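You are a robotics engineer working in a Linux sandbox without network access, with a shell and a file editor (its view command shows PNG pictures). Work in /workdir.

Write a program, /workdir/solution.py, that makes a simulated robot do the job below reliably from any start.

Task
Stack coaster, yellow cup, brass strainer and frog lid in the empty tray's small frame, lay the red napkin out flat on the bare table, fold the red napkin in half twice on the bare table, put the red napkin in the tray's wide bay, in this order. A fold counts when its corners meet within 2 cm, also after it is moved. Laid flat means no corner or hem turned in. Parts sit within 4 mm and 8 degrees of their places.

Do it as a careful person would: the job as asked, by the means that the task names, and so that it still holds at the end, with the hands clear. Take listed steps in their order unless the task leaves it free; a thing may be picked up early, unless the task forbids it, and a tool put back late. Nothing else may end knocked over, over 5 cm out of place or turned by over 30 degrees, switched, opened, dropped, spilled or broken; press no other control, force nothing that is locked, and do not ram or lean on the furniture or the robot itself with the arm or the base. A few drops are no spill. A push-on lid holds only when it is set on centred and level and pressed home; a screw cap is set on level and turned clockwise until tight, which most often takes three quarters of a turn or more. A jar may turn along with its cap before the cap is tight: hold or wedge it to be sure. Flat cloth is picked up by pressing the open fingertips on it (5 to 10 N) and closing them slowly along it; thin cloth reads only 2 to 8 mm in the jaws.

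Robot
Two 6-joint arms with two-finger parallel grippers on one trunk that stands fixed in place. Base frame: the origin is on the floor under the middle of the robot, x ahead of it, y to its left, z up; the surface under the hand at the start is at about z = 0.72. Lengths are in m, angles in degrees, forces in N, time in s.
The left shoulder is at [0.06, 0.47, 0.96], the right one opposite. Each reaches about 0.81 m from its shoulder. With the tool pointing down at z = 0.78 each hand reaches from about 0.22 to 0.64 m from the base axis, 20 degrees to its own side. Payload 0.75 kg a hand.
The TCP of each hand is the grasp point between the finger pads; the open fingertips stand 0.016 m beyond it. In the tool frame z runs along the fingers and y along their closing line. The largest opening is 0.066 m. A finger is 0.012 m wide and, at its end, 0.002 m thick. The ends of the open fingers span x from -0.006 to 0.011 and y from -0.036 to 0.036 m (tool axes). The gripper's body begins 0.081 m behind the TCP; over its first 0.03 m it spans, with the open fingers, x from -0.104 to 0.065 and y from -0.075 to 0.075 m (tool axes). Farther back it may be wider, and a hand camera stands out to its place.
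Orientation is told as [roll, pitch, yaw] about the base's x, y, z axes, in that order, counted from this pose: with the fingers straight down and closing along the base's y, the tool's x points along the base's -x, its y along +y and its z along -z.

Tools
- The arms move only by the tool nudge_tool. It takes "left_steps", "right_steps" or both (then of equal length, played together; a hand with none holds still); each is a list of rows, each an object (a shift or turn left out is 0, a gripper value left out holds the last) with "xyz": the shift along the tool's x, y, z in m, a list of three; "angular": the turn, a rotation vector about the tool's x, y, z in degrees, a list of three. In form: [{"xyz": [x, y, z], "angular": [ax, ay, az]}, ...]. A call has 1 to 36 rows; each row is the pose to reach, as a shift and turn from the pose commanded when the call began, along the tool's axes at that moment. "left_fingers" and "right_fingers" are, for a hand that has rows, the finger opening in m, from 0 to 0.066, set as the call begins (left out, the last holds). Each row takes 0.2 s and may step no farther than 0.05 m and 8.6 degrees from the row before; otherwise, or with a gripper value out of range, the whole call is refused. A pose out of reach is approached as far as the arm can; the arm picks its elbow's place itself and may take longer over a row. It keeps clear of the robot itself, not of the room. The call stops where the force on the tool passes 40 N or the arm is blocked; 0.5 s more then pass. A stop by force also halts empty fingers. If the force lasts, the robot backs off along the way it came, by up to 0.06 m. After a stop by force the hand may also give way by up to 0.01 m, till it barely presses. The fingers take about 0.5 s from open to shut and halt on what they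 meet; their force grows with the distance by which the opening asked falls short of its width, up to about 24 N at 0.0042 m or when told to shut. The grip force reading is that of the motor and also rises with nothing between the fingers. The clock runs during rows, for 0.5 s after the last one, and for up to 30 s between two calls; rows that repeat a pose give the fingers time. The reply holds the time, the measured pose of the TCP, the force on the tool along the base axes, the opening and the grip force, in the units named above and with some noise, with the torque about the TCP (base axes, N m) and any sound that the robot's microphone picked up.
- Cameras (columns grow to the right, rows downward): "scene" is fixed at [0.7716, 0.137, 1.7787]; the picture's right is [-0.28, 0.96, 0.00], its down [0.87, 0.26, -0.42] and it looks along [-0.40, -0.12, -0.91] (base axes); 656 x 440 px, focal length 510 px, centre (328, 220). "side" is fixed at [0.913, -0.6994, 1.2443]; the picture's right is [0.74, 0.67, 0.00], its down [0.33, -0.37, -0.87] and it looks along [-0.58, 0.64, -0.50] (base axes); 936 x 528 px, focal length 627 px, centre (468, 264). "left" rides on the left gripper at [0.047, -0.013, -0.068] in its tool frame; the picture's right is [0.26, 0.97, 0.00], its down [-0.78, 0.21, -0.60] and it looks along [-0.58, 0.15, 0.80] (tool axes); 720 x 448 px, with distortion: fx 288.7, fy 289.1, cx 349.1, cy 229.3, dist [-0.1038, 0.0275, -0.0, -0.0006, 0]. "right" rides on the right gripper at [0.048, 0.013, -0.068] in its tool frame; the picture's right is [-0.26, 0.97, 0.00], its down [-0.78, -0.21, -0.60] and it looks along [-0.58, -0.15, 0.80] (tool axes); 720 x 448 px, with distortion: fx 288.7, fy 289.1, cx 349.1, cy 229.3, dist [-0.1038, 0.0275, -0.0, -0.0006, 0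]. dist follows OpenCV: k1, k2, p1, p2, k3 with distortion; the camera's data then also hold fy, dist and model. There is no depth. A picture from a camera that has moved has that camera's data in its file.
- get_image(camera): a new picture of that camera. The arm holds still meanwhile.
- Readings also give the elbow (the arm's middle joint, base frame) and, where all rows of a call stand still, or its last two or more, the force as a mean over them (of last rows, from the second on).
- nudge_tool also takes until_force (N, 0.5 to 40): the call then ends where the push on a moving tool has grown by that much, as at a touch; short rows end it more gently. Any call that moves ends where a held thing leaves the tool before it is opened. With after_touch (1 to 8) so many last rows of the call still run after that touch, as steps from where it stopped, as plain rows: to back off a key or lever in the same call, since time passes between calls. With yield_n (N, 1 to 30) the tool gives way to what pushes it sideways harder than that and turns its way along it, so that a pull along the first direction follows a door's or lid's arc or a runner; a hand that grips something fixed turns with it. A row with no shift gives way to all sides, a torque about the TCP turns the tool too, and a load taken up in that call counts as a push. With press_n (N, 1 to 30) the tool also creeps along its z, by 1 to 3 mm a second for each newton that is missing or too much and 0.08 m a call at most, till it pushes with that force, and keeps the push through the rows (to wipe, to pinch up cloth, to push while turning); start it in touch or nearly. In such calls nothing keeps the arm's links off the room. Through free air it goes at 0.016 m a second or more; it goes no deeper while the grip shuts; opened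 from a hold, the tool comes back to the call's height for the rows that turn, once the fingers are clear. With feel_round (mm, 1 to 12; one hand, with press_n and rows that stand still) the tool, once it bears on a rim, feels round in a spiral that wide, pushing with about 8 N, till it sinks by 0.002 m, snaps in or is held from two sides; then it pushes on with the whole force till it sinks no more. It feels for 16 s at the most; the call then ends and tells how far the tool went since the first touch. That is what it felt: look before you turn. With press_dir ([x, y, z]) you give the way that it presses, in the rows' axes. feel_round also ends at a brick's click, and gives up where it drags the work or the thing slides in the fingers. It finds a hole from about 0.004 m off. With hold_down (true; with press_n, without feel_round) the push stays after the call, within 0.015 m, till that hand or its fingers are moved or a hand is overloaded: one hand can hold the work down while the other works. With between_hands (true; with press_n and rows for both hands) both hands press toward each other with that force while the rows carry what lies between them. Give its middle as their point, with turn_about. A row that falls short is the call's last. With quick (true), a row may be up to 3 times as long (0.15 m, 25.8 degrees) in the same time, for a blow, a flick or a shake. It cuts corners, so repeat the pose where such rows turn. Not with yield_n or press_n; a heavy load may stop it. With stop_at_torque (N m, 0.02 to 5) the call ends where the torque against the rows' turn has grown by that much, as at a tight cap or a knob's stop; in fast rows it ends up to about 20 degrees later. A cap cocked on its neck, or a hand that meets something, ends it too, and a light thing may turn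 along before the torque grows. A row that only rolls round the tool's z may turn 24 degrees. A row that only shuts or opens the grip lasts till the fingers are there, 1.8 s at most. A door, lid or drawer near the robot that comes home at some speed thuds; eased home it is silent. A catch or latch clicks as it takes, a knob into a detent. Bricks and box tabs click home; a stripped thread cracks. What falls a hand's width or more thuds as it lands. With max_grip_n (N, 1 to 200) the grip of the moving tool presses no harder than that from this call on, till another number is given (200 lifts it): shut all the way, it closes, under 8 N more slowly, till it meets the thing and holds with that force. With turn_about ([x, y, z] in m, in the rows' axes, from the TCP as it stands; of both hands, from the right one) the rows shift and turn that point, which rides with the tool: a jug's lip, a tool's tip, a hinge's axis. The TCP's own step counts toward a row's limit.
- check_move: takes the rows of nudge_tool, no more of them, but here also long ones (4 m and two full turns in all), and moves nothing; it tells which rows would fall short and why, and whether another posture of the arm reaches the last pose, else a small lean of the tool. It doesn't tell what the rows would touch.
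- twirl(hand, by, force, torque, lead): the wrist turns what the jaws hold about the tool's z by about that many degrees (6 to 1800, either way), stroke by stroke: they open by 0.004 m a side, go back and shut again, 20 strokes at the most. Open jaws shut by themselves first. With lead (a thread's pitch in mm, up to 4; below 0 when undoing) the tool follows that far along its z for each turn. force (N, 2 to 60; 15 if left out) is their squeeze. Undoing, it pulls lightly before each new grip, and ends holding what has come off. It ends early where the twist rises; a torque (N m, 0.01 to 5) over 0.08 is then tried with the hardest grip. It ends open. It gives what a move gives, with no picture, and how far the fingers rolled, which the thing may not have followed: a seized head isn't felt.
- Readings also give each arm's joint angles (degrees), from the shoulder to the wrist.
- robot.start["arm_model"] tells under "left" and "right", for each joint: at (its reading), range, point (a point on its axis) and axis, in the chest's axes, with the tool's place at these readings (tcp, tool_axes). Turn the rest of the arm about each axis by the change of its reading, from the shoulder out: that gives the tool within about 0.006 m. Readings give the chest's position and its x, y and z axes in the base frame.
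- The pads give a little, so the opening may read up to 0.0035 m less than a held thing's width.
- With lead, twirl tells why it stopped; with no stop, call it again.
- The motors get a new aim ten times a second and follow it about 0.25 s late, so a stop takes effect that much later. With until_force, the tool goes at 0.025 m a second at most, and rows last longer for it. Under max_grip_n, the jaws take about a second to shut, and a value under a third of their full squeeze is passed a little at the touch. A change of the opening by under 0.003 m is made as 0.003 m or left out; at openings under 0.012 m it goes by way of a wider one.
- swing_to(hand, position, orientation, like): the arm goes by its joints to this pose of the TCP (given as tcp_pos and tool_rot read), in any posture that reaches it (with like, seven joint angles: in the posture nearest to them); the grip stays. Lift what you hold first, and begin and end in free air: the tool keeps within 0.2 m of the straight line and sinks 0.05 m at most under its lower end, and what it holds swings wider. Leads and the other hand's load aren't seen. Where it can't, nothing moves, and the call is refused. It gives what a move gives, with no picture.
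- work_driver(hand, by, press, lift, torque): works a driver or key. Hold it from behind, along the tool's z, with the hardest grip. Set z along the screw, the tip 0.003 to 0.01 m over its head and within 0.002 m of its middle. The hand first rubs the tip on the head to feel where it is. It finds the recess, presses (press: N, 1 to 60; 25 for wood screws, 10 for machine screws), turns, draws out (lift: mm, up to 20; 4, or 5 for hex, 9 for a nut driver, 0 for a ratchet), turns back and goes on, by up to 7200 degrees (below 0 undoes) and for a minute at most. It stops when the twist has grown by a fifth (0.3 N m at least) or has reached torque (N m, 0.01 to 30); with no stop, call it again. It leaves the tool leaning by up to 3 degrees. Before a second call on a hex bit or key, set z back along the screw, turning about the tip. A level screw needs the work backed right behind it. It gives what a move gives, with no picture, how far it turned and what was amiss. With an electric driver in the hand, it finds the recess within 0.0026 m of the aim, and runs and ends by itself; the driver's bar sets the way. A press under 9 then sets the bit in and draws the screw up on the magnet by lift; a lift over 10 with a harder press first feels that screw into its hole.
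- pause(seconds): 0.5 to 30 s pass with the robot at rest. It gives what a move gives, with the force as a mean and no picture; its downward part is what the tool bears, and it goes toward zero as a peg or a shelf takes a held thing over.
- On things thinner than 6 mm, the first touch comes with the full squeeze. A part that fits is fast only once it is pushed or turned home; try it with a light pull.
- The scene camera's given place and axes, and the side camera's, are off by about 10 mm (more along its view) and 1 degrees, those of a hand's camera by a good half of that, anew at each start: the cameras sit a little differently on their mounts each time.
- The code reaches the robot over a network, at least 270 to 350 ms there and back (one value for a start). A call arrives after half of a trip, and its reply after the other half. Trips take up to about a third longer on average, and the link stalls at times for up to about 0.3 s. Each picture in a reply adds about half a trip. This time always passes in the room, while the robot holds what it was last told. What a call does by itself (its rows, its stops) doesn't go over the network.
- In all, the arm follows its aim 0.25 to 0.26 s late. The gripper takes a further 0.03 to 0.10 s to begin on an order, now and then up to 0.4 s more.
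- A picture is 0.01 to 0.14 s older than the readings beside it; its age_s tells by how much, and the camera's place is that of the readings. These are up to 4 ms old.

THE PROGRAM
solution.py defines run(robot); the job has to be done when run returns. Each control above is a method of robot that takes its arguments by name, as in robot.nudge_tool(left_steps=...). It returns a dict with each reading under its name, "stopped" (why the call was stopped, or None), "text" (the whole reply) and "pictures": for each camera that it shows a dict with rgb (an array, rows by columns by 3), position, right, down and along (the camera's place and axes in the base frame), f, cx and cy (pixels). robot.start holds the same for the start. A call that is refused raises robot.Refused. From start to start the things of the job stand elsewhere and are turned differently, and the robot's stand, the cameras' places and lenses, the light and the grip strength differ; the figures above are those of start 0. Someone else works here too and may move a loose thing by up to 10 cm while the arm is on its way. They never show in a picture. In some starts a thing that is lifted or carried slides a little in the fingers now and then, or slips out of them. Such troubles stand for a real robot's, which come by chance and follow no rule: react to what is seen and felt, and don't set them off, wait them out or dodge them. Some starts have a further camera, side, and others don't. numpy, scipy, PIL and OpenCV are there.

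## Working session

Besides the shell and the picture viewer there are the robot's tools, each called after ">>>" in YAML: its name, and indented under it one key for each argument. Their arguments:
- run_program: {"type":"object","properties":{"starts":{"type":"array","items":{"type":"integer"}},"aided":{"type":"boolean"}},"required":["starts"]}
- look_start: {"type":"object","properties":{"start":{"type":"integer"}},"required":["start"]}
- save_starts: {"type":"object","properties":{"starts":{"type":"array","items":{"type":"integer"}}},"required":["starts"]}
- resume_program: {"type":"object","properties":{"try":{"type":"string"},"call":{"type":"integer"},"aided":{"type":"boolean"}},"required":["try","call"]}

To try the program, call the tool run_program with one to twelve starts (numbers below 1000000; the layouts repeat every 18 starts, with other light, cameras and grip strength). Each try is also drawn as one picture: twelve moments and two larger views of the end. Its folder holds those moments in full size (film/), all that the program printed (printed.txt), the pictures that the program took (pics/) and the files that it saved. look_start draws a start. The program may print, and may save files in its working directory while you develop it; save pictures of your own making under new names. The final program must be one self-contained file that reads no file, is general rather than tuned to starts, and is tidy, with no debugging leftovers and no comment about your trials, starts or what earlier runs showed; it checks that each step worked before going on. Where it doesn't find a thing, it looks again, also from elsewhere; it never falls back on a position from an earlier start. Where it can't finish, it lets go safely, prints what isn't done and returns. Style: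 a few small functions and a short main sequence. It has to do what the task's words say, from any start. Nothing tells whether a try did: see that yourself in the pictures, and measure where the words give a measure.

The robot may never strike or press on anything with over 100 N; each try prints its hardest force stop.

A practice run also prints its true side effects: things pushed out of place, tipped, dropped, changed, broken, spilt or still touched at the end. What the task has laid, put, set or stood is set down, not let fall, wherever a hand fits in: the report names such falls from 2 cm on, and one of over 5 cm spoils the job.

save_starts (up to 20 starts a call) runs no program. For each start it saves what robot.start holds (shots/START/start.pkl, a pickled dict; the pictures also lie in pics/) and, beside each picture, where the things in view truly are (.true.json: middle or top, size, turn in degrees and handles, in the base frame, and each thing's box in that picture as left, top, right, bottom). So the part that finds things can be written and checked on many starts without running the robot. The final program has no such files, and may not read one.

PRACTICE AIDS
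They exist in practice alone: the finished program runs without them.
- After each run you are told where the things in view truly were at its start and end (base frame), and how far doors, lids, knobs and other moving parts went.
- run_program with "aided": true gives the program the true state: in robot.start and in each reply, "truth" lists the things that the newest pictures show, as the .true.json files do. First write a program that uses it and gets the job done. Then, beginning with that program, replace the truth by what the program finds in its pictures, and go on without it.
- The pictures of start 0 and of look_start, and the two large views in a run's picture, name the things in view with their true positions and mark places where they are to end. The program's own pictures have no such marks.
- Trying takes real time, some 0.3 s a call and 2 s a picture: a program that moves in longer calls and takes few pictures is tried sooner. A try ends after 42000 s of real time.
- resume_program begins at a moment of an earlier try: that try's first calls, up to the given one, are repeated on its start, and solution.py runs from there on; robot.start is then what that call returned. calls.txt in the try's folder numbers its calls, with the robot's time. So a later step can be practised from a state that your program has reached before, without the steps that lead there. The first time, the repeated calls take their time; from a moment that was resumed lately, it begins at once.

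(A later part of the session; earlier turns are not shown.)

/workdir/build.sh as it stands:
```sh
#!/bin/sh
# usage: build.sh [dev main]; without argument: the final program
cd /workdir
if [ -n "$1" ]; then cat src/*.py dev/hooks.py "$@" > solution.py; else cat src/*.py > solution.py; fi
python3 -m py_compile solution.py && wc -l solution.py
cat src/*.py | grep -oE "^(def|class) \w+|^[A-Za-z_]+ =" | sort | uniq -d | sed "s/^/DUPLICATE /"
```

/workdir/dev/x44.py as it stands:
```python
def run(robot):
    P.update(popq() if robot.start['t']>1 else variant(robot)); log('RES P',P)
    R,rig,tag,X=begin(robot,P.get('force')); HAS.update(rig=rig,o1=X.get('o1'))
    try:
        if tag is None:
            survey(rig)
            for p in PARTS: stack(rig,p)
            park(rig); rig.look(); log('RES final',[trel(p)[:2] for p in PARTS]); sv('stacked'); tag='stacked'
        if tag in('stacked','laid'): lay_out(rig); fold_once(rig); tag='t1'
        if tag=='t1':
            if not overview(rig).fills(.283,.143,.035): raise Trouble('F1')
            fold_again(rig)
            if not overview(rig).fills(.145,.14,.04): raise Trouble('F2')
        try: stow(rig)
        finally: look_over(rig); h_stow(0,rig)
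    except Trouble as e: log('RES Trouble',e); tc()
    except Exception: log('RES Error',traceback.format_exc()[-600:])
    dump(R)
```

```bash
cd /workdir; cat src/c_vision.py src/d_survey.py; ls runs/221_start236 runs/221_start236/pics | head -40; cat runs/221_start236/printed.txt | tail -5
```

```text
# ---------------------------------------------------------------- pictures

class Stand:
    """The scene camera's mount: its shift and turn from the given place."""

    SPREAD = np.array([.015] * 3 + [.025] * 3)
    side = "scene"

    def __init__(self):
        self.error, self.wood = np.zeros(6), None


class View:
    """One picture, and the way between its pixels and the base frame."""

    def __init__(self, picture, mount, others=()):
        self.rgb, self.mount = np.asarray(picture["rgb"]), mount
        axes = np.array([picture["right"], picture["down"], picture["along"]]).T
        self.given = frame(Rotation.from_matrix(axes).as_matrix(), picture["position"])
        self.lens = np.array([[picture["f"], 0, picture["cx"]],
                              [0, picture.get("fy", picture["f"]), picture["cy"]], [0, 0, 1.0]])
        self.warp = np.array(picture.get("dist", np.zeros(5)), float)
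        self.clear = np.ones(self.rgb.shape[:2], np.float32)
        if isinstance(mount, Arm):
            self.joints, self.width = mount.joints, mount.width
            self.given = np.linalg.inv(mount.read) @ self.given
        self.known = None
        self.mask_arms(others)
        soft = cv2.GaussianBlur(self.rgb.astype(np.float32), (0, 0), 0.7)
        logs = np.log(soft + 8)
        self.warmth = (soft[..., 0] - soft[..., 2]) / (soft.sum(2) + 10)
        self.tints = np.dstack([logs[..., 0] - logs[..., 1], logs[..., 1] - logs[..., 2], np.log(soft.mean(2) + 8)])
        if mount.wood is None:
            tints, seen = self.from_above(grid([.36, -.4], [.7, .3], .005), wood=0)
            bright = tints[seen][tints[seen][:, 2] > np.percentile(tints[seen][:, 2], 40)]
            mount.wood = np.median(bright, 0)

    def poses(self):
        """The poses of the hand, if any, and of the camera, with the mount's errors as now known."""
        error = self.mount.error
        if self.known is None or (self.known[0] != error).any():
            hand = self.mount.true_pose(self.joints, error) if isinstance(self.mount, Arm) else np.eye(4)
            self.known = error.copy(), hand, hand @ nudged(self.given, error[-6:])
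        return self.known[1:]

    hand = property(lambda self: self.poses()[0])
    pose = property(lambda self: self.poses()[1])

    def shows(self, point, within=9.0):
        """Whether a point falls on the picture; for a hand's camera, also whether it is this near."""
        near = norm(point - self.pose[:3, 3]) < within or isinstance(self.mount, Stand)
        return near and bool(np.all(np.abs(self.project(point) / self.clear.shape[::-1] - 0.5) < 0.55))

    def mask_arms(self, others):
        """Marks the pixels that the camera's own fingers or the other arms may cover."""
        eye = self.pose[:3, 3]
        if isinstance(self.mount, Arm):
            for side in (-1, 1):
                outline = [(x, side * (self.width / 2 + y), -back) for back, x0, x1, y1 in FINGER
                           for x in (x0, x1) for y in (-.002, y1)]
                pixels = self.project(apply(self.hand, outline)).astype(np.int32)
                cv2.fillConvexPoly(self.clear, cv2.convexHull(pixels), 0)
        for arm in others:
            for ball, radius in zip(*arm.outline()):
                if (ball - eye) @ self.pose[:3, 2] > 0.5 * norm(ball - eye):
                    size = self.lens[0, 0] * (radius + 0.003) / ((ball - eye) @ self.pose[:3, 2])
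                    cv2.circle(self.clear, self.project(ball).astype(int).tolist(), int(size), 0, -1)

    def without(self, *things):
        """The same picture with these things masked."""
        view = copy.copy(self)
        view.clear = self.clear.copy()
        for thing in things:
            pixels = self.project(apply(thing.pose, thing.hull * [1.1, 1.1, 1])).astype(np.int32)
            cv2.fillConvexPoly(view.clear, cv2.convexHull(pixels), 0)
        return view

    def project(self, points):
        """Pixels of points; those far outside the field of view stay far outside."""
        seen = (np.asarray(points) - self.pose[:3, 3]) @ self.pose[:3, :3]
        depth = np.maximum(seen[..., 2], 1e-3)
        x, y = seen[..., 0] / depth, seen[..., 1] / depth
        k1, k2, p1, p2, k3 = self.warp
        r = np.minimum(x * x + y * y, 4)
        gain = 1 + r * (k1 + r * (k2 + r * k3))
        u = x * gain + 2 * p1 * x * y + p2 * (r + 2 * x * x)
        v = y * gain + 2 * p2 * x * y + p1 * (r + 2 * y * y)
        return np.stack([u, v], -1) * self.lens[[0, 1], [0, 1]] + self.lens[:2, 2]

    def rays(self, pixels):
        pixels = np.asarray(pixels, float).reshape(-1, 1, 2)
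        flat = cv2.undistortPointsIter(pixels, self.lens, self.warp, None, None, (3, 30, 1e-9))[:, 0]
        return unit(np.c_[flat, np.ones(len(flat))] @ self.pose[:3, :3].T)

    def ground(self, pixels, height=0.0):
        """Where the pixels' rays meet a level plane this high over the table."""
        rays, eye = self.rays(pixels), self.pose[:3, 3]
        return eye + rays * ((TABLE + height - eye[2]) / np.minimum(rays[:, 2], -1e-3))[:, None]

    def from_above(self, points, wood=None):
        """The tints at a grid of points, less those of the table's wood, and which points are in sight.

        Tints are the logs of red over green, of green over blue and of the brightness.
        """
        pixels = self.project(points)
        return sample(self.tints, pixels) - (self.mount.wood if wood is None else wood), sample(self.clear, pixels) > .99


# A finger's outline: distance from its tip, extent along the tool's x, thickness.
FINGER = ((-.002, -.008, .008, .004), (.02, -.011, .013, .014), (.045, -.018, .018, .03), (.07, -.024, .021, .035))


def sample(image, pixels):
    pixels = np.clip(pixels, -9, 9999).astype(np.float32)
    return cv2.remap(image, pixels[..., 0], pixels[..., 1], cv2.INTER_LINEAR)


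def grid(low, high, cell, height=0.0):
    x, y = np.meshgrid(np.arange(low[0], high[0], cell), np.arange(low[1], high[1], cell), indexing="ij")
    return np.dstack([x, y, np.full(x.shape, TABLE + height)])


def adjust(terms, unknowns, scale, rounds=3):
    """Robust least squares on the errors of the unknowns. A term is a function and what it depends on."""
    slots = [(holder, k) for holder in unknowns for k in np.flatnonzero(holder.SPREAD)]
    spread = np.array([holder.SPREAD[k] for holder, k in slots])
    for _ in range(rounds):
        normal, slope = np.eye(len(slots)), np.array([holder.error[k] for holder, k in slots]) / spread
        for misses, *holders in terms:
            base, columns = misses(), []
            used = [i for i, (holder, _) in enumerate(slots) if holder in holders]
            for i in used:
                holder, k = slots[i]
                holder.error[k] += 1e-3 * spread[i]
                columns.append((misses() - base) / 1e-3)
                holder.error[k] -= 1e-3 * spread[i]
            weighted = np.reshape(columns, (len(used), len(base))) / (scale ** 2 + base ** 2) / 4
            normal[np.ix_(used, used)] += weighted @ np.reshape(columns, weighted.shape).T
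            slope[used] += weighted @ base
        for (holder, k), step in zip(slots, np.linalg.solve(normal, slope) * spread):
            holder.error[k] -= step


# ---------------------------------------------------------------- things of known shape

class Thing:
    """A thing of the job: its outline, its colour and where it is thought to be."""

    # How freely a fit may shift and turn it.
    LYING = np.array([.03, .03, 0, 0, 0, .2])
    LOOSE = np.array([.004, .004, .004, .06, .06, .03])

    def __init__(self, name, rings, colour, height, contrast=lambda warmth, *tints: warmth):
        """rings: half length, half width, corner radius and height of its sections, in mm.

        colour tells how like it the tints are at that height; contrast falls across its outline.
        """
        self.name, self.colour, self.height, self.contrast = name, colour, height, contrast
        self.half = np.max(rings, 0)[:2] / 1000
        self.corner = max(rings)[2] / 1000
        self.round = self.corner >= self.half.max()
        angles = np.radians(np.concatenate([np.linspace(0, 90, 9) + 90 * k for k in range(4)]))
        signs = np.repeat([[1, 1], [-1, 1], [-1, -1], [1, -1]], 9, 0)
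        self.hull = np.vstack([np.c_[signs * [a - r, b - r] + r * np.c_[np.cos(angles), np.sin(angles)], [z] * 36]
                               for a, b, r, z in rings]) / 1000
        self.put(np.eye(4))

    def put(self, pose, spread=LYING):
        self.seat, self.error = pose, np.zeros(6)
        self.SPREAD = spread * [1, 1, 1, 1, 1, not self.round]

    @property
    def pose(self):
        return nudged(self.seat, self.error)

    @property
    def place(self):
        return self.pose[:3, 3]

    @property
    def yaw(self):
        return heading(self.pose[:3, 0])

    def spot(self, view, low, high, cell=0.003, yaw=None):
        """The best match of its colour and outline in an area: the pose and a score up to 1."""
        rim = self.half.max() * 1.5
        points = grid(np.array(low[:2]) - rim, np.array(high[:2]) + rim, cell, self.height)
        tints, seen = view.from_above(points)
        likeness = np.clip(self.colour(*np.moveaxis(tints, -1, 0)), 0, 1).astype(np.float32) * seen
        reach = np.arange(-int(rim / cell), int(rim / cell) + 1) * cell
        offsets, edge = np.dstack(np.meshgrid(reach, reach, indexing="ij")), len(reach) // 2
        best = (None, -1)
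        turns = np.arange(-45, 45 if self.half[0] == self.half[1] else 135, 6) if yaw is None else [yaw - 5, yaw, yaw + 5]
        for yaw in [0] if self.round else turns:
            beyond = np.abs(offsets @ level([0, 0, 0], yaw)[:2, :2]) - self.half + self.corner
            out = norm(np.maximum(beyond, 0)) - self.corner
            inner, outer = (out <= 0).astype(np.float32), ((out > .004) & (out < .013)).astype(np.float32)
            inside, around, shown = (cv2.filter2D(image, -1, part / part.sum())[edge:-edge, edge:-edge] for image, part
                                     in ((likeness, inner), (likeness, outer), (seen.astype(np.float32), outer)))
            score = inside - around - (1 - shown) / 2
            at = np.unravel_index(score.argmax(), score.shape)
            if score[at] > best[1]:
                best = level(at_height(points[edge:, edge:][at], 0), yaw), score[at]
        return best

    def edges(self, view, reach):
        """A term that tells how far its outline lies from the edges seen within reach pixels, and their share."""
        away = apply(self.pose, self.hull) - view.pose[:3, 3]
        corners = self.hull[cv2.convexHull((away[:, :2] / -away[:, 2:] * 1000).astype(np.float32), returnPoints=False)[:, 0]]
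        sides = np.roll(corners, -1, 0) - corners
        run = np.r_[0, np.cumsum(norm(sides))]
        marks = np.linspace(0, run[-1], 48 if self.half.max() < .05 else 120, endpoint=False)
        index = np.searchsorted(run, marks, "right") - 1
        points = corners[index] + unit(sides[index]) * (marks - run[index])[:, None]
        pixels = view.project(apply(self.pose, points))
        outward = unit(view.project(apply(self.pose, points + unit(sides[index]) * 1e-4)) - pixels) @ [[0, 1], [-1, 0]]
        steps = np.arange(-reach, reach + 0.1, 0.5)
        lines = pixels[:, None] + outward[:, None] * steps[:, None]
        image = self.contrast(sample(view.warmth, lines), *np.moveaxis(sample(view.tints, lines) - view.mount.wood, -1, 0))
        fall = -ndimage.gaussian_filter1d(image, 2, order=1) * (sample(view.clear, lines) > .99)
        peak = np.argmax(fall * np.exp(-0.5 * (steps / reach) ** 2), 1).clip(1, len(steps) - 2)
        before, top, after = (fall[np.arange(len(peak)), peak + k] for k in (-1, 0, 1))
        offset = steps[peak] + 0.25 * np.clip((before - after) / np.minimum(before - 2 * top + after, -1e-9), -1, 1)
        shown = sample(view.clear, lines[:, ::max(1, len(steps) // 2)]).min(1) > .99
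        good = shown & (top > 0.004)
        points, outward, found = points[good], outward[good], (pixels + outward * offset[:, None])[good]
        share = np.sum(good & (np.abs(offset) < 1.5)) / max(shown.sum(), 0.4 * len(good))
        return (lambda: dot(view.project(apply(self.pose, points)) - found, outward), view.mount, self), share

    def fit(self, views, reaches=(16, 10, 6, 4, 3)):
        """Moves it onto its edges in the pictures. Tells the share of its visible outline that matches."""
        for reach in reaches:
            adjust([self.edges(view, reach)[0] for view in views], [self], max(reach / 5, 0.6), rounds=2)
        return np.mean([self.edges(view, 4)[1] for view in views])


def turned(*profile):
    """The sections of a round thing from its radii and heights."""
    return [(radius, radius, radius, height) for radius, height in profile]


def band(value, low, high, soft):
    return np.minimum(value - low, high - value) / soft + 0.5


def near_frog(red, yellow):
    return ndimage.maximum_filter(ndimage.uniform_filter(1.0 * ((red < -.17) & (yellow > .3)), 3), 13)


def like_brass(red, yellow, light):
    glare = (-yellow - .03) / .05 * (light > 0)
    return np.min([np.maximum((yellow + light.clip(0)) / .25, glare), (.75 - yellow) / .15, 1 - near_frog(red, yellow)], 0)


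TRAY = Thing("tray", [(95, 140, 8.5, 5), (95, 140, 8.5, 14), (92.6, 137.6, 8.5, 0)],
             lambda red, yellow, light: np.minimum(band(red, .09, .45, .08), band(yellow, .08, .6, .08)), .012)
DISH = Thing("dish", [(86, 86, 21, 19), (75, 75, 21, 0)],
             lambda red, yellow, light: np.maximum(red / .5, band(yellow, .12, .6, .1)), .02)
COASTER = Thing("coaster", [(40 - inset, 27 - inset, 2.6 - inset, z) for inset, z in
                            ((2.5, 0), (.7, .7), (0, 2.5), (0, 11.5), (.7, 13.3), (2.5, 14))] + turned((24, 17)),
                lambda red, yellow, light: np.minimum(-light / .5, band(red - yellow, .06, .35, .08)), .01,
                lambda warmth, red, yellow, light: (red - yellow) / 2 - light / 40)
CUP = Thing("cup", turned((26.2, 50), (27.6, 48), (27.3, 20), (25.5, 14), (20, 4)),
            lambda red, yellow, light: np.minimum((yellow - .4) / .3, 1 - near_frog(red, yellow)), .035)
STRAINER = Thing("strainer", turned((26.2, 31.5), (26.2, 24), (19, 0)),
                 like_brass, .025,
                 lambda warmth, red, yellow, light: warmth + .3 * light.clip(0))
BORE = Thing("strainer's bore", turned((19.6, 32)), None, .032, lambda warmth, red, yellow, light: -light / 3)
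LID = Thing("lid", turned((26.4, 9.6), (26.4, 6)),
            lambda red, yellow, light: np.minimum(yellow / .4, near_frog(red, yellow)), .01)
PARTS = (COASTER, CUP, STRAINER, LID)
THINGS = (TRAY, DISH, *PARTS)


# ---------------------------------------------------------------- the survey

def park(rig, arms=None):
    """Takes the hands up and out of the scene camera's way."""
    goals = {arm: hand_pose([.16, .22 * side, .97], -70 * side) for arm, side in zip(rig.arms, (1, -1))
             if arm in (arms or rig.arms) and norm(arm.tip - [.16, .22 * side, .97]) > 0.03}
    if goals:
        rig.travel(goals, grip=OPEN)


def find_crate(view):
    """The corner of the tall yellow crate that is nearest to the work, or None."""
    red, yellow, light = np.moveaxis(view.tints - view.mount.wood, -1, 0)
    labels, _ = ndimage.label(ndimage.binary_opening((yellow - 1.5 * red + light.clip(0) / 2 > .4) & (view.clear > 0)))
    sizes = np.bincount(labels[labels > 0], minlength=1)
    if sizes.max() < 1200:
        return None
    pixels = np.argwhere(labels == sizes.argmax())[:, ::-1]
    rim, foot = (np.percentile(view.ground(pixels, height), 0.2, axis=0) for height in (0.31, 0))
    return np.maximum(rim, foot - 0.012)


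def find_edge(view):
    """How far ahead the table begins."""
    points = grid([TRAY.place[0] - .17, DISH.place[1] + .13], TRAY.place - [.085, .15, 0], .003)
    tints = np.median(view.from_above(points)[0], 1) * [3, 3, 1]
    return points[1 + norm(tints[2:] - tints[:-2]).argmax(), 0, 0] + .005


def mark(room, *things):
    """Tells the room where these things stand."""
    for thing in things:
        top = thing.hull[:, 2].max() + {LID: 0.025, DISH: 0.005}.get(thing, 0.002)
        room.put(thing.name, thing.place + UP * top / 2, [*thing.half, top / 2], thing.yaw)


def furnish(room, scene, over_tray, margin):
    """Tells the room where the table's edge, the tray, the dish and the crate are."""
    room.edge = find_edge(scene)
    mark(room, TRAY, DISH)
    corner = find_crate(over_tray)
    if corner is not None:
        room.put("crate", at_height(corner + 0.2, 0.155), np.array([.2, .2, .155]) + margin)


def find_parts(view, parts, low, high):
    """The poses of those parts that show in a picture, each where it matches best and no other has been found."""
    view, found = view.without(), {}
    for part in parts:
        pose, score = part.spot(view, low, high)
        if score > 0.52:
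            found[part] = pose
            cv2.fillConvexPoly(view.clear, cv2.convexHull(view.project(apply(pose, part.hull)).astype(np.int32)), 0)
    return found


def lookouts(rig, scene):
    """Yields the scene picture, and then as long as it takes pictures of the table from the hands."""
    yield scene
    for aside, arm in product((.2, .35), rig.arms):
        target = at_height(TRAY.place + [.12, -aside, 0], 0)
        rig.travel({arm: aimed(target, heading(target - arm.shoulder), 20, .25)})
        yield rig.look(arm)
        park(rig)


def first_look(rig):
    """Finds the tray and the dish roughly in the scene picture."""
    for attempt in range(3):
        view, missing = rig.look(), []
        for thing, low, high in ((TRAY, [.2, 0], [.65, .6]), (DISH, [.2, -.6], [.75, 0])):
            pose, score = thing.spot(view, low, high, cell=0.004)
            thing.put(pose)
            missing += [thing.name] * bool(score < 0.45)
        if not missing:
            return view
    raise Trouble("cannot find the " + ", ".join(missing))


def locate_parts(rig, scene):
    """Finds the parts roughly."""
    found = {}
    for view in lookouts(rig, scene):
        found = find_parts(view, PARTS, [TRAY.place[0] - .14, DISH.place[1] + .13], TRAY.place + [.35, .02, 0]) | found
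        if len(found) == len(PARTS):
            for part, pose in found.items():
                part.put(pose)
            return
    raise Trouble("cannot find the " + ", ".join(part.name for part in PARTS if part not in found))


def tour(rig):
    """Pictures of the things from both hands, in many postures."""
    near = sorted((part.place for part in PARTS), key=lambda place: norm(place - rig.right.shoulder))
    tray, dish, middle = TRAY.place, DISH.place, (near[0] + near[1]) / 2
    stops = [((tray, 0, 0, .24), (near[0], 30, 35, .2)),
             ((tray, 35, 0, .15), (middle, 70, 40, .14)),
             ((tray - [0, .06, 0], -20, 15, .1), (near[0], 120, 20, .12)),
             ((tray, -70, -10, .17), (dish, 90, 15, .15)),
             ((near[2], -30, 35, .16), (dish, 0, 0, .2)),
             ((middle, -100, 30, .13), (dish, -45, 15, .11)),
             ((near[0], -30, 15, .11), (dish, 20, -20, .13))]
    views = []
    for stop in stops:
        rig.travel({arm: aimed(*aim) for arm, aim in zip(rig.arms, stop)}, over=0.09)
        views += [rig.look(arm) for arm in rig.arms]
    return views


def fingertips(arm, views):
    """A term that ties a hand's camera to its open fingertips, which are dark in all its pictures."""
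    view = views[0]
    light = np.sort([view.rgb.max(2) for view in views], 0)[-2]
    dark = np.argwhere(ndimage.binary_opening(light < 0.6 * np.exp(arm.wood[2]), np.ones((2, 2))))[:, ::-1]
    tips = np.array([[.006, side * (view.width / 2 + .0005), 0] for side in (-1, 1)])

    def pixels(points):
        return view.project(apply(view.hand, points))

    near = [dark[norm(dark - pixel) < 60] for pixel in pixels(tips)]
    if not all(map(len, near)):
        raise Trouble(f"cannot see the {arm.side} fingertips")
    found = [part[np.argmax(part @ way)] for part, way in zip(near, pixels(tips * [1, .97, 1] + UP * .002) - pixels(tips))]
    return lambda: np.repeat(pixels(tips) - found, 25), arm


def sighting(thing, view):
    """A term that ties a thing to where its colour shows in a picture, or None."""
    if not view.shows(thing.place, 0.55):
        return None
    pose, score = thing.spot(view, thing.place - .06, thing.place + .06, cell=0.004, yaw=thing.yaw)
    pixel = view.project(pose[:3, 3] + UP * thing.height)
    return (lambda: view.project(thing.place + UP * thing.height) - pixel, view.mount, thing) if score > 0.6 else None


def calibrate(rig, views):
    """Finds the errors of the arms and the cameras, together with the places of the things."""
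    unknowns = [*rig.arms, rig.stand, *THINGS]
    tips = [fingertips(arm, [view for view in views if view.mount is arm]) for arm in rig.arms]
    adjust(tips, unknowns, 5)
    sightings = [term for view in views for thing in THINGS if (term := sighting(thing, view))]
    for scale in (12, 5, 2, 2):
        adjust(tips + sightings, unknowns, scale)
    for reach in (16, 16, 12, 12, 10, 8, 8, 6, 6, 5, 4, 4, 3, 3):
        edges = [thing.edges(view, reach) for view in views for thing in THINGS if view.shows(thing.place, 0.55)]
        adjust(tips + [term for term, _ in edges], unknowns, max(reach / 4, 0.6), rounds=2)
    return np.mean([share for _, share in edges])


def survey(rig):
    """Finds all things and calibrates the arms and the cameras on them."""
    for attempt in range(2):
        park(rig)
        views = [first_look(rig)]
        rig.travel({rig.left: aimed(TRAY.place, 0, 0, .24)})
        views.append(rig.look(rig.left))
        furnish(rig.room, *views, 0.03)
        locate_parts(rig, views[0])
        if calibrate(rig, views[:1] + tour(rig)) > 0.45:
            return furnish(rig.room, *views, 0.003)
    raise Trouble("the cameras do not agree on where the things are")


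def look_over(rig):
    """A scene picture with the hands out of the way. Finds the tray and the dish again if they have moved."""
    park(rig)
    view = rig.look()
    for thing in (TRAY, DISH):
        pose, score = thing.spot(view, thing.place - .12, thing.place + .12, cell=0.004)
        if score > 0.45 and norm(pose[:3, 3] - thing.place) > .015:
            thing.put(pose)
            thing.fit([view])
            mark(rig.room, thing)
    return view
runs/221_start236:
calls.txt
dev.txt
film
film.png
log.pkl
pics
printed.txt
solution.py

runs/221_start236/pics:
000_left.json
000_left.png
000_right.json
000_right.png
000_scene.json
000_scene.png
000_side.json
000_side.png
004_scene.json
004_scene.png
007_left.json
007_left.png
010_left.json
010_left.png
011_right.json
011_right.png
013_left.json
013_left.png
015_right.json
015_right.png
017_left.json
017_left.png
018_right.json
018_right.png
022_left.json
022_left.png
023_right.json
023_right.png
026_left.json
```

```bash
cd /workdir; cat tmp/mm2.py; python3 tmp/mm2.py 2 221_236:93 221_236:95 221_236:115 221_236:118 2>&1 | tail -3
```

```text
import sys,json,glob,re
from PIL import Image,ImageDraw
import numpy as np
# mm2.py cols 'RUN:call[@x,y,z,r]' ... : pictures by call number of dev.txt
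cols=int(sys.argv[1]); T=sys.argv[2:]; w=1500//cols; h=w*448//720; W=Image.new('RGB',(w*cols,h*((len(T)+cols-1)//cols))); at=None
for i,t in enumerate(T):
    n,*a=t.split('@')
    if ':' in n: run,n=n.split(':'); d='runs/'+run.replace('_','_start')
    L=[l.split()[0][1:] for l in open(d+'/dev.txt') if re.match(r'#\d+ pic',l)]; F=sorted([f for f in glob.glob(d+'/pics/*.png') if '/000_' not in f],key=lambda f:int(f.split('/')[-1].split('_')[0]))[-len(L):]
    f=F[L.index(n)]; m=Image.open(f).convert('RGB')
    if a: at=eval(a[0])
    if at and ('side' in f or 'scene' in f):
        c=json.load(open(f[:-4]+'.json')); p=np.array(at[:3])-c['position']; u=c['cx']+c['f']*(p@c['right'])/(p@c['along']); v=c['cy']+c['f']*(p@c['down'])/(p@c['along']); r=(at[3] if len(at)>3 else .17)*c['f']/(p@c['along'])
        m=m.crop((int(u-r),int(v-r*.62),int(u+r),int(v+r*.62)))
    m=Image.fromarray(((np.asarray(m.resize((w,h),Image.LANCZOS))/255.)**.9*255).astype('uint8')); ImageDraw.Draw(m).text((3,3),run+':'+n,fill=(0,255,0)); W.paste(m,(i%cols*w,i//cols*h))
W.save('tmp/v.png')
```

View /workdir/tmp/v.png

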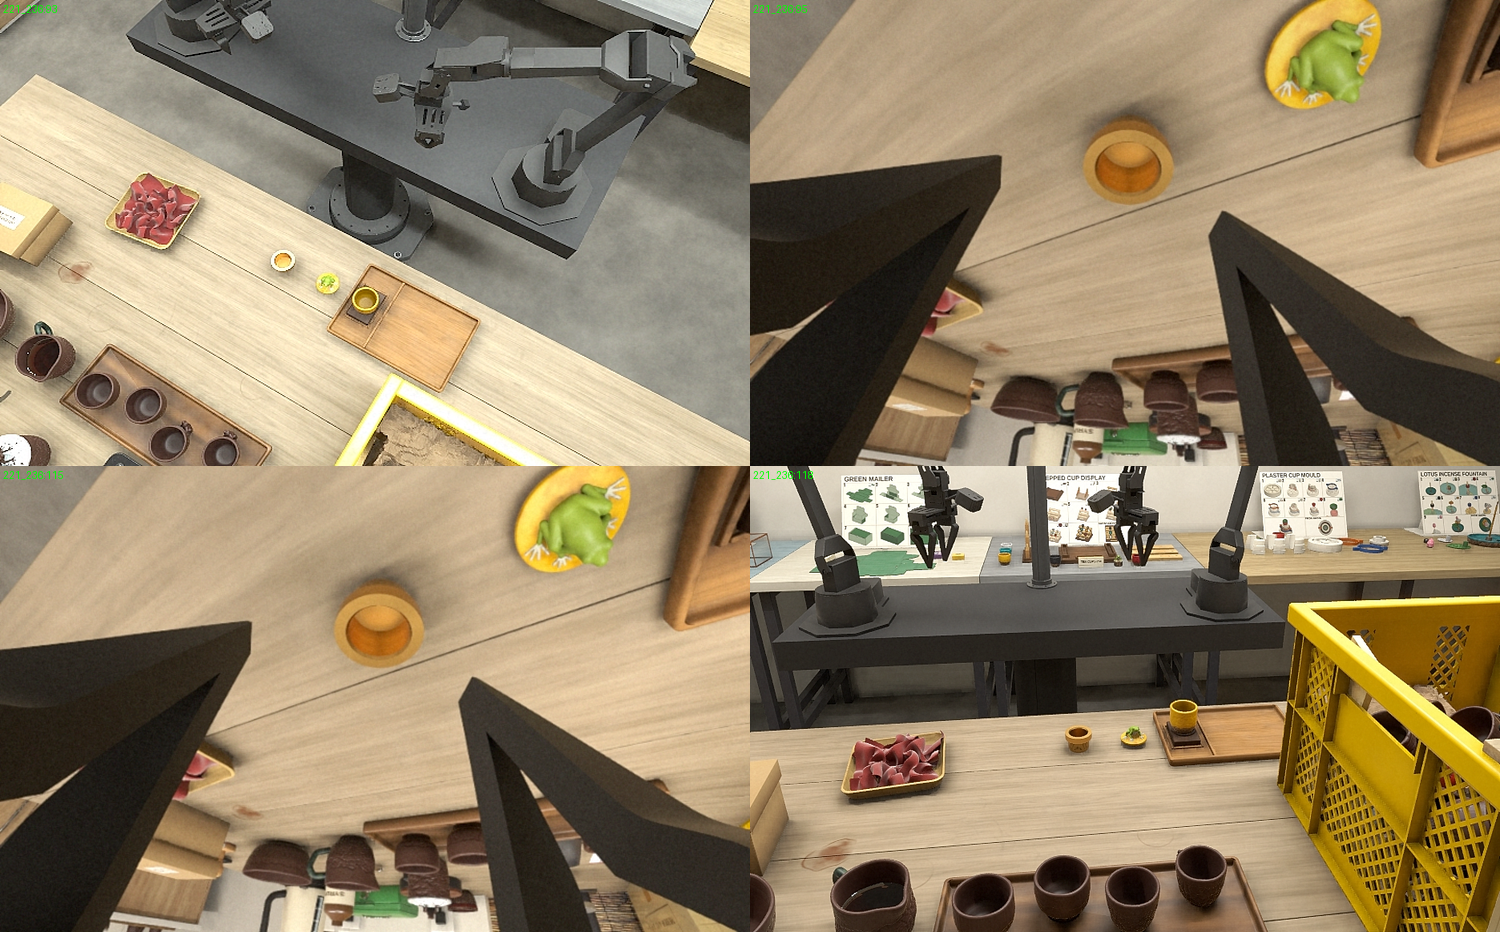

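```bash
cd /workdir; cat tmp/lib.py; cat dev/log3.py | head -120; ls dev; cat b.sh
```

```text
import sys; sys.path.insert(0,"/workdir/tmp")
import pickle,sys,json,glob,time
for f in sorted(glob.glob('/workdir/src/*.py')): exec(compile(open(f).read(),f,'exec'))
np.set_printoptions(precision=3,suppress=True,linewidth=200)
def truth(n):
    T={}
    for f in glob.glob(f'/workdir/shots/{n}/pics/*.true.json'):
        for t in json.load(open(f))['things']: T[t['name']]=t
    if 'guest tray' not in T: b=T["tray's wide bay"]['top']; T['guest tray']=dict(centre=[b[0],b[1]-.044,.728],yaw=-90.,foot_top_z=[.72,.736])
    return T
def startof(n): return pickle.load(open(f'/workdir/shots/{n}/start.pkl','rb'))
def furnish_true(room,T):
    t=np.array(T['guest tray']['centre']); d=T['bamboo dish']
    room.put('tray',t,[.095,.14,.008]); room.put('stack',[t[0],t[1]-.0915,.775],[.026,.026,.055])
    room.put('dish',d['centre'],[.086,.086,.011],d['yaw']); room.put('crate',[t[0]+.115+.2,t[1]+.04+.2,.875],[.2,.2,.155])
NAMES={'guest tray':TRAY,'bamboo dish':DISH,'wooden coaster':COASTER,'yellow guest cup':CUP,'brass strainer':STRAINER,'frog lid':LID}
def tpose(t):
    return level([*t['centre'][:2],t['foot_top_z'][0] if 'foot_top_z' in t else TABLE],t['yaw']+90)
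def draw(view,things,im=None,s=1):
    im=cv2.resize(view.rgb[...,::-1].copy(),None,fx=s,fy=s,interpolation=cv2.INTER_CUBIC) if im is None else im
    for th in things:
        p=view.project(apply(th.pose,th.hull))
        if np.abs(p).max()<3000: cv2.polylines(im,[cv2.convexHull(((p+.5)*s*16-8).astype(np.int32))],True,(0,255,0),1,cv2.LINE_AA,4)
    return im
from mont import mont
from PIL import Image
class Fake:
    def __init__(s,start): s.start=start
def loadrun(run):
    start,P=pickle.load(open(run+'/log.pkl','rb')); rig=Rig(Fake(start)); V=[]; T={t['name']:t for t in start.get('truth',[])}
    F=sorted([f for f in glob.glob(run+'/pics/*.png') if '/000_' not in f],key=lambda f:int(f.split('/')[-1].split('_')[0]))[-len(P):]
    for (n,cam,last,pic,tr),f in zip(P,F):
        for a in rig.arms: a.note(last)
        T.update({t['name']:t for t in tr or []})
        m=rig.stand if cam=='scene' else getattr(rig,cam,None)
        if m is None: continue
        v=View({**pic,'rgb':np.array(Image.open(f).convert('RGB'))},m,[a for a in rig.arms if a is not m]); v.n=n; v.f=f; v.T=dict(T); V.append(v)
    return rig,V,T
def loadcal(run,state):
    """views with the calibration of a saved state; each view keeps both hands' poses"""
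    S=pickle.load(open(state,'rb')); start,P=pickle.load(open(run+'/log.pkl','rb')); start=dict(start); start['arm_model']=S['model']; rig=Rig(Fake(start)); V=[]
    for a,e,w in zip((*rig.arms,rig.stand),S['err'],S['woods']): a.error,a.wood=e,w
    for th,p in zip(THINGS,S['poses']): th.put(p)
    rig.room.boxes,rig.room.edge=S['boxes'],S['edge']; T={}
    F=sorted([f for f in glob.glob(run+'/pics/*.png') if '/000_' not in f],key=lambda f:int(f.split('/')[-1].split('_')[0]))[-len(P):]
    for (n,cam,last,pic,tr),f in zip(P,F):
        for a in rig.arms: a.note(last)
        T.update({t['name']:t for t in tr or []})
        m=rig.stand if cam=='scene' else getattr(rig,cam,None)
        if m is None: continue
        v=View({**pic,'rgb':np.array(Image.open(f).convert('RGB'))},m,[a for a in rig.arms if a is not m]); v.n=n; v.f=f; v.T=dict(T); v.hands=[(a.pose,a.width) for a in rig.arms]; V.append(v)
    return rig,V
def statefor(run,tag='stacked'):
    """the state file saved in this run"""
    L=open(run+'/dev.txt').read().split('\n'); i=[k for k,l in enumerate(L) if l.startswith('RES state '+tag)][0]
    import re; t=float(re.search(r't=([\d.]+)',[l for l in L[:i] if l.startswith('#') and ' t=' in l][-1])[1]); n=int(L[i].split()[-1])
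    return [f for f in glob.glob(f'/workdir/states/{t:.1f}_*.pkl') if pickle.load(open(f,'rb'))['n']==n][0]
def h_draw(r,rig,heap,site): c=tc(); log('RES heap',mm(c-site),tn())
wrapfn('draw_out',h_draw)
def rectof(o):
    (_,wh,a)=cv2.minAreaRect(o.rim[:,:2].astype(np.float32)); c=o.corners(); return mm(sorted(wh)),round(wrap(a,90)),round(o.area/wh[0]/wh[1],2),mm(norm(c-np.roll(c,1,0)))
_lo=look_over
def look_over(rig): HAS['view']=_lo(rig); return HAS['view']
def h_over(r,rig,h=None):
    HAS['ol']=r; log('RES  overview',round(r.area,4),*rectof(r),tn())
wrapfn('overview',h_over)
def h_close(r,rig,a,tip,inward):
    c=tc(False); log('RES  close',a.side[0],r and (nearest(c,r[0]),mm(r[0]-c[nearest(c,r[0])]),round(inward),round(r[1]),round(r[2])))
wrapfn('close_up',h_close)
def h_sweep(r,rig,a,g):
    c=tc(); log('RES  sweep',r,a.side[0],a.width,show(g),mm(a.tip-g[:3,3]),[mm((p-a.tip)@a.pose[:3,:3]) for p in c if norm(p-a.tip)<.05])
wrapfn('sweep',h_sweep)
def h_str(r,rig,k): c=tc(); log('RES  straight',r and (mm(r[0]-k[0])[:2],round(k[1]),round(r[1]),round(r[2])),mm([norm(c[1]-c[2])]),rig.right.width)
wrapfn('straighten',h_str)
def h_spread(r,rig,site,half): c=tc(); log('RES  spread',*sides(c),mm(c[:,2]-TABLE),tn(),half,[a.width for a in rig.arms])
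wrapfn('spread',h_spread)
def sv(t,**X):
    save(HAS['rig'],t,o1=HAS.get('o1'),**X)
    if P.get('stop')==t: raise Trouble('stop')
def h_lay(r,rig):
    r=HAS['ol'].corners(); c=tc(False); o=[nearest(c,p) for p in r]; HAS['o1']=[o[k] for k in (0,3,1,2)]; c=c[o]
    log('RES laid',o,mm(norm(c-np.roll(c,1,0))),mm(norm(c-np.roll(c,2,0))[:2]),mm(c[:,2]-TABLE),tn()); shot()
TOPS=[]
def top(view,mid,h=.003,r=.16):
    x,y=np.meshgrid(np.arange(r,-r,-r/150),np.arange(r,-r,-r/150),indexing='ij'); pts=np.dstack([x+mid[0],y+mid[1],0*x+TABLE+h])
    im=sample(view.rgb,view.project(pts)).copy(); TOPS.append(im); cv2.imwrite(f'top{len(TOPS):02d}.png',im[...,::-1])
def shot(): top(HAS['view'],HAS['ol'].middle)
def mtilt(a): return round(float(np.degrees(np.arcsin(a.pose[2,1]))),1)
def DBG(n,*a):
    rig=HAS['rig']
    if n=='before':
        goals,w=a; ax=unit(goals[rig.left][:3,1]*[1,1,0]); HAS['ax']=ax=ax*np.sign(ax[0]+ax[1]); c=HAS['c0']=tc(); L,R_=rig.arms; HAS['tl']={x:[mtilt(x)] for x in rig.arms}
        HAS['own']=own=(L,L,R_,R_) if abs(ax[0])>.7 else [max(rig.arms,key=lambda x:goals[x][0,3])]*4; log('RES  before',mm([(c[i]-goals[x][:3,3])@ax for i,x in zip(HAS['o1'],own)]))
    if n=='stage':
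        for x in rig.arms: HAS['tl'][x].append(mtilt(x))
        log('RES   st',[mm((x.tip-g[:3,3])@g[:3,:2]) for x,g in a[0].items()])
    if n=='land': log('RES   land',a[0].side[0],mm((a[0].tip-a[1][:3,3])@a[1][:3,:3]),mtilt(a[0]))
    if n=='trial': log('RES  trial',[x.width for x in rig.arms])
    if n=='grips': log('RES  grips',a[0],mm([a[1],norm(a[2][0]-a[2][1])]))
    if n=='down': HAS['end']=a[0]; c=tc()[HAS['o1']]; log('RES  down',a[0][:2].round(3),mm((c[1::2]-c[::2])[:,:2]),mm([norm(rig.left.tip-rig.right.tip)]),[show(x.pose) for x in rig.arms],[x.width for x in rig.arms])
def h_f1(r,rig):
    c=tc(); o=HAS['o1']; log('RES F1',r,'T-B left',mm(c[o[1]]-c[o[0]]),'right',mm(c[o[3]]-c[o[2]])); shot()
def h_pl(r,rig,goals,*_):
    c=tc(); ax=HAS['ax']; o=HAS['o1']; log('RES  tilts',*HAS['tl'].values())
    log('RES pinch',[round(a.width*1000,1) for a in rig.arms],'hand',mm([(a.tip-g[:3,3])@ax for a,g in goals.items()]),'moved',mm((c-HAS['c0'])[o]@ax),'now',mm([(c[i]-x.tip)@ax for i,x in zip(o,HAS['own'])]))
wrapfn('pinch_line',h_pl)
_DBG=DBG
def EU(end,p): return mm(np.asarray(p)@end.axes.T)
def O4(c): o=HAS['o1']; return c[[o[0],o[1],o[3],o[2]]]   # bottom to top in the packet
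def held_idx(end): return slice(2,4) if end.side>0 else slice(0,4)
def pics(rig,*arms):
    if P.get('pics',1):
        for a in arms: SPY[0].get_image(camera=a.side)
def DBG(n,*a):
    rig=HAS['rig']; _DBG(n,*a)
    if n=='end': end=a[0]; c=HAS['c0']=O4(tc()); log('RES end',end.side,mm(end.corner[:2]),round(end.yaw),EU(end,c-end.corner))
    if n=='pressed': log('RES  pressed',a[0].side[0],mm((a[0].tip-a[1][:3,3])@a[1][:3,:3]),mtilt(a[0]))
    if n=='release': c=tc(); rig.look(a[0]); log('RES  release',show(a[0].pose),mm([a[0].tip[2]-TABLE]),inhand(a[0],c[nearest(c,a[0].tip)]),*sides(c))
    if n=='hang':
        c=tc()[HAS['o1']]; h=np.array([rig.left.tip]*2+[rig.right.tip]*2); rig.look(rig.left)
        log('RES  hang T-B',mm((c[1::2]-c[::2])[:,:2]),'y',mm((c-h)[:,1]),'x',mm((c-h)[:,0]),'z',mm(c[:,2]-TABLE),mm([norm(h[0]-h[2])]))
    if n=='closing': HAS.setdefault('cl',[]).append((mm(a[0].tip-TRAY.place),mtilt(a[0]))); pics(rig,a[0])
    if n=='pulled': c=tc(False); log('RES  pulled',round(a[1]),a[0] and (nearest(c,a[0][0]),mm(a[0][0]-c[nearest(c,a[0][0])]),round(a[0][1]),round(a[0][2])),mm([norm(c[1]-c[2]),c[1][0]-rig.room.edge]),mm((c-lay_site(rig.room))[:,:2]))
    if n=='crease': log('RES  crease',EU(a[0],a[1]-a[0].corner)[:2])
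    if n=='pinched': end,A=a; c=O4(tc()); log('RES  pinched',A.width,show(A.pose),EU(end,A.tip-end.corner),'moved',EU(end,(c-HAS['c0'])[held_idx(end)]),[(EU(end,np.array(t)/1000+TRAY.place-end.corner)[1],m) for t,m in HAS.pop('cl')])
    if n=='sight': end,s=a; c=O4(tc(False)); log('RES  sight',s is not None and (EU(end,s-end.corner)[:2],[EU(end,p-s) for p in c if norm(p-s)<.05]))
    if n=='slide': end,B=a; c=O4(tc()); log('RES  slide',show(B.pose),jj(B),EU(end,lowtip(B)-end.corner),EU(end,c[held_idx(end)]-end.corner)); pics(rig,B)
    if n=='far':
        far=a[0]; c=O4(tc()); o=far.corner; log('RES  far',mm(o[:2]),'c',EU(far,c-o),'tips',[EU(far,x.tip-o) for x in rig.arms],[show(x.pose) for x in rig.arms],[x.width for x in rig.arms])
    if n=='off': c=O4(tc()); o=at_height(c[:2].mean(0),0); log('RES  off',mm(o[:2]),mm(c-o),'tip',mm(a[0].tip-o))
    if n=='carry':
        c=O4(tc()); L=rig.left; log('RES  carry',a[0],L.width,show(L.pose),mm(L.tip-TRAY.place),[inhand(L,p) for p in c])
        if P.get('pics',1): SPY[0].get_image(camera='scene')
    if n=='taken':
        end,r=a; B=rig.arms[::end.side][1]; c=O4(tc()); pics(rig,B); log('RES  taken',r,[x.width for x in rig.arms],[inhand(B,p) for p in c[2 if end.side>0 else 0:]],r and mm([*end.bite[:2],end.span,end.ear]))
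    if n=='hem': c=tc(False); log('RES  hem',a[0] and [(nearest(c,t[0]),int(1000*norm(t[0]-c[nearest(c,t[0])]))) for t in a[0].values()],mm((c-lay_site(rig.room))[:,:2]))
def h_room(r,rig): log('RES room',fin(tc()),mm(tc(False).mean(0)-TRAY.place))
wrapfn('make_room',h_room)
def h_drag(r,rig,p,by): log('RES  tow',mm(p[:2]),mm(by[:2]),mm(tc()[:,:2]))
wrapfn('tow',h_drag)
def fin(c): c=O4(c); return f"3D {wide(c)} xy {wide(c*[1,1,0])} {mm(c-at_height(c.mean(0),0))}"
def h_f2(r,rig): log('RES F2',r,fin(tc())); shot()
def h_stow(r,rig):
    top(HAS['view'],apply(TRAY.pose,[0,.02,0]),.01); c=tc(); t=SPY[0].T['red napkin']; g=(TRAY.place-tfoot(TRAY))*[1,1,0]; bay=apply(TRAY.pose,[0,.044,0])
    b=(np.array(t['corners'])+g-bay)[:,:2]; log('RES STOW',fin(c),'box',mm(b.min(0)),mm(b.max(0)),tn())
def staged(name,hook,tag):
    wrapfn(name,hook); f=globals()[name]
    def g(rig,*a):
        r=f(rig,*a)
        sv(tag,args=a)
        return r
    globals()[name]=g
staged('lay_out',h_lay,'laid'); staged('fold_once',h_f1,'t1'); staged('fold_again',h_f2,'t2')
cam.py
col.py
fit0.py
fit1.py
fit2.py
fric.py
hooks.py
kin.py
log1.py
log2.py
log3.py
pt.py
q.txt
sfm.py
st.py
t1.py
var.py
x1.py
x10.py
x11.py
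x12.py
x13.py
x14.py
x15.py
x2.py
x20.py
x21.py
x22.py
x23.py
x24.py
x25.py
x26.py
x27.py
x3.py
x30.py
x31.py
x32.py
x33.py
x34.py
x35.py
x36.py
x37.py
x38.py
x39.py
x4.py
x40.py
x41.py
x42.py
x43.py
x44.py
x45.py
x46.py
x47.py
x5.py
x6.py
x7.py
x8.py
x9.py
#!/bin/sh
cd /workdir; rm -rf tmp/lock; mkdir tmp/lock; ./build.sh dev/st.py dev/pt.py dev/log3.py dev/var.py dev/x44.py "$@"
```

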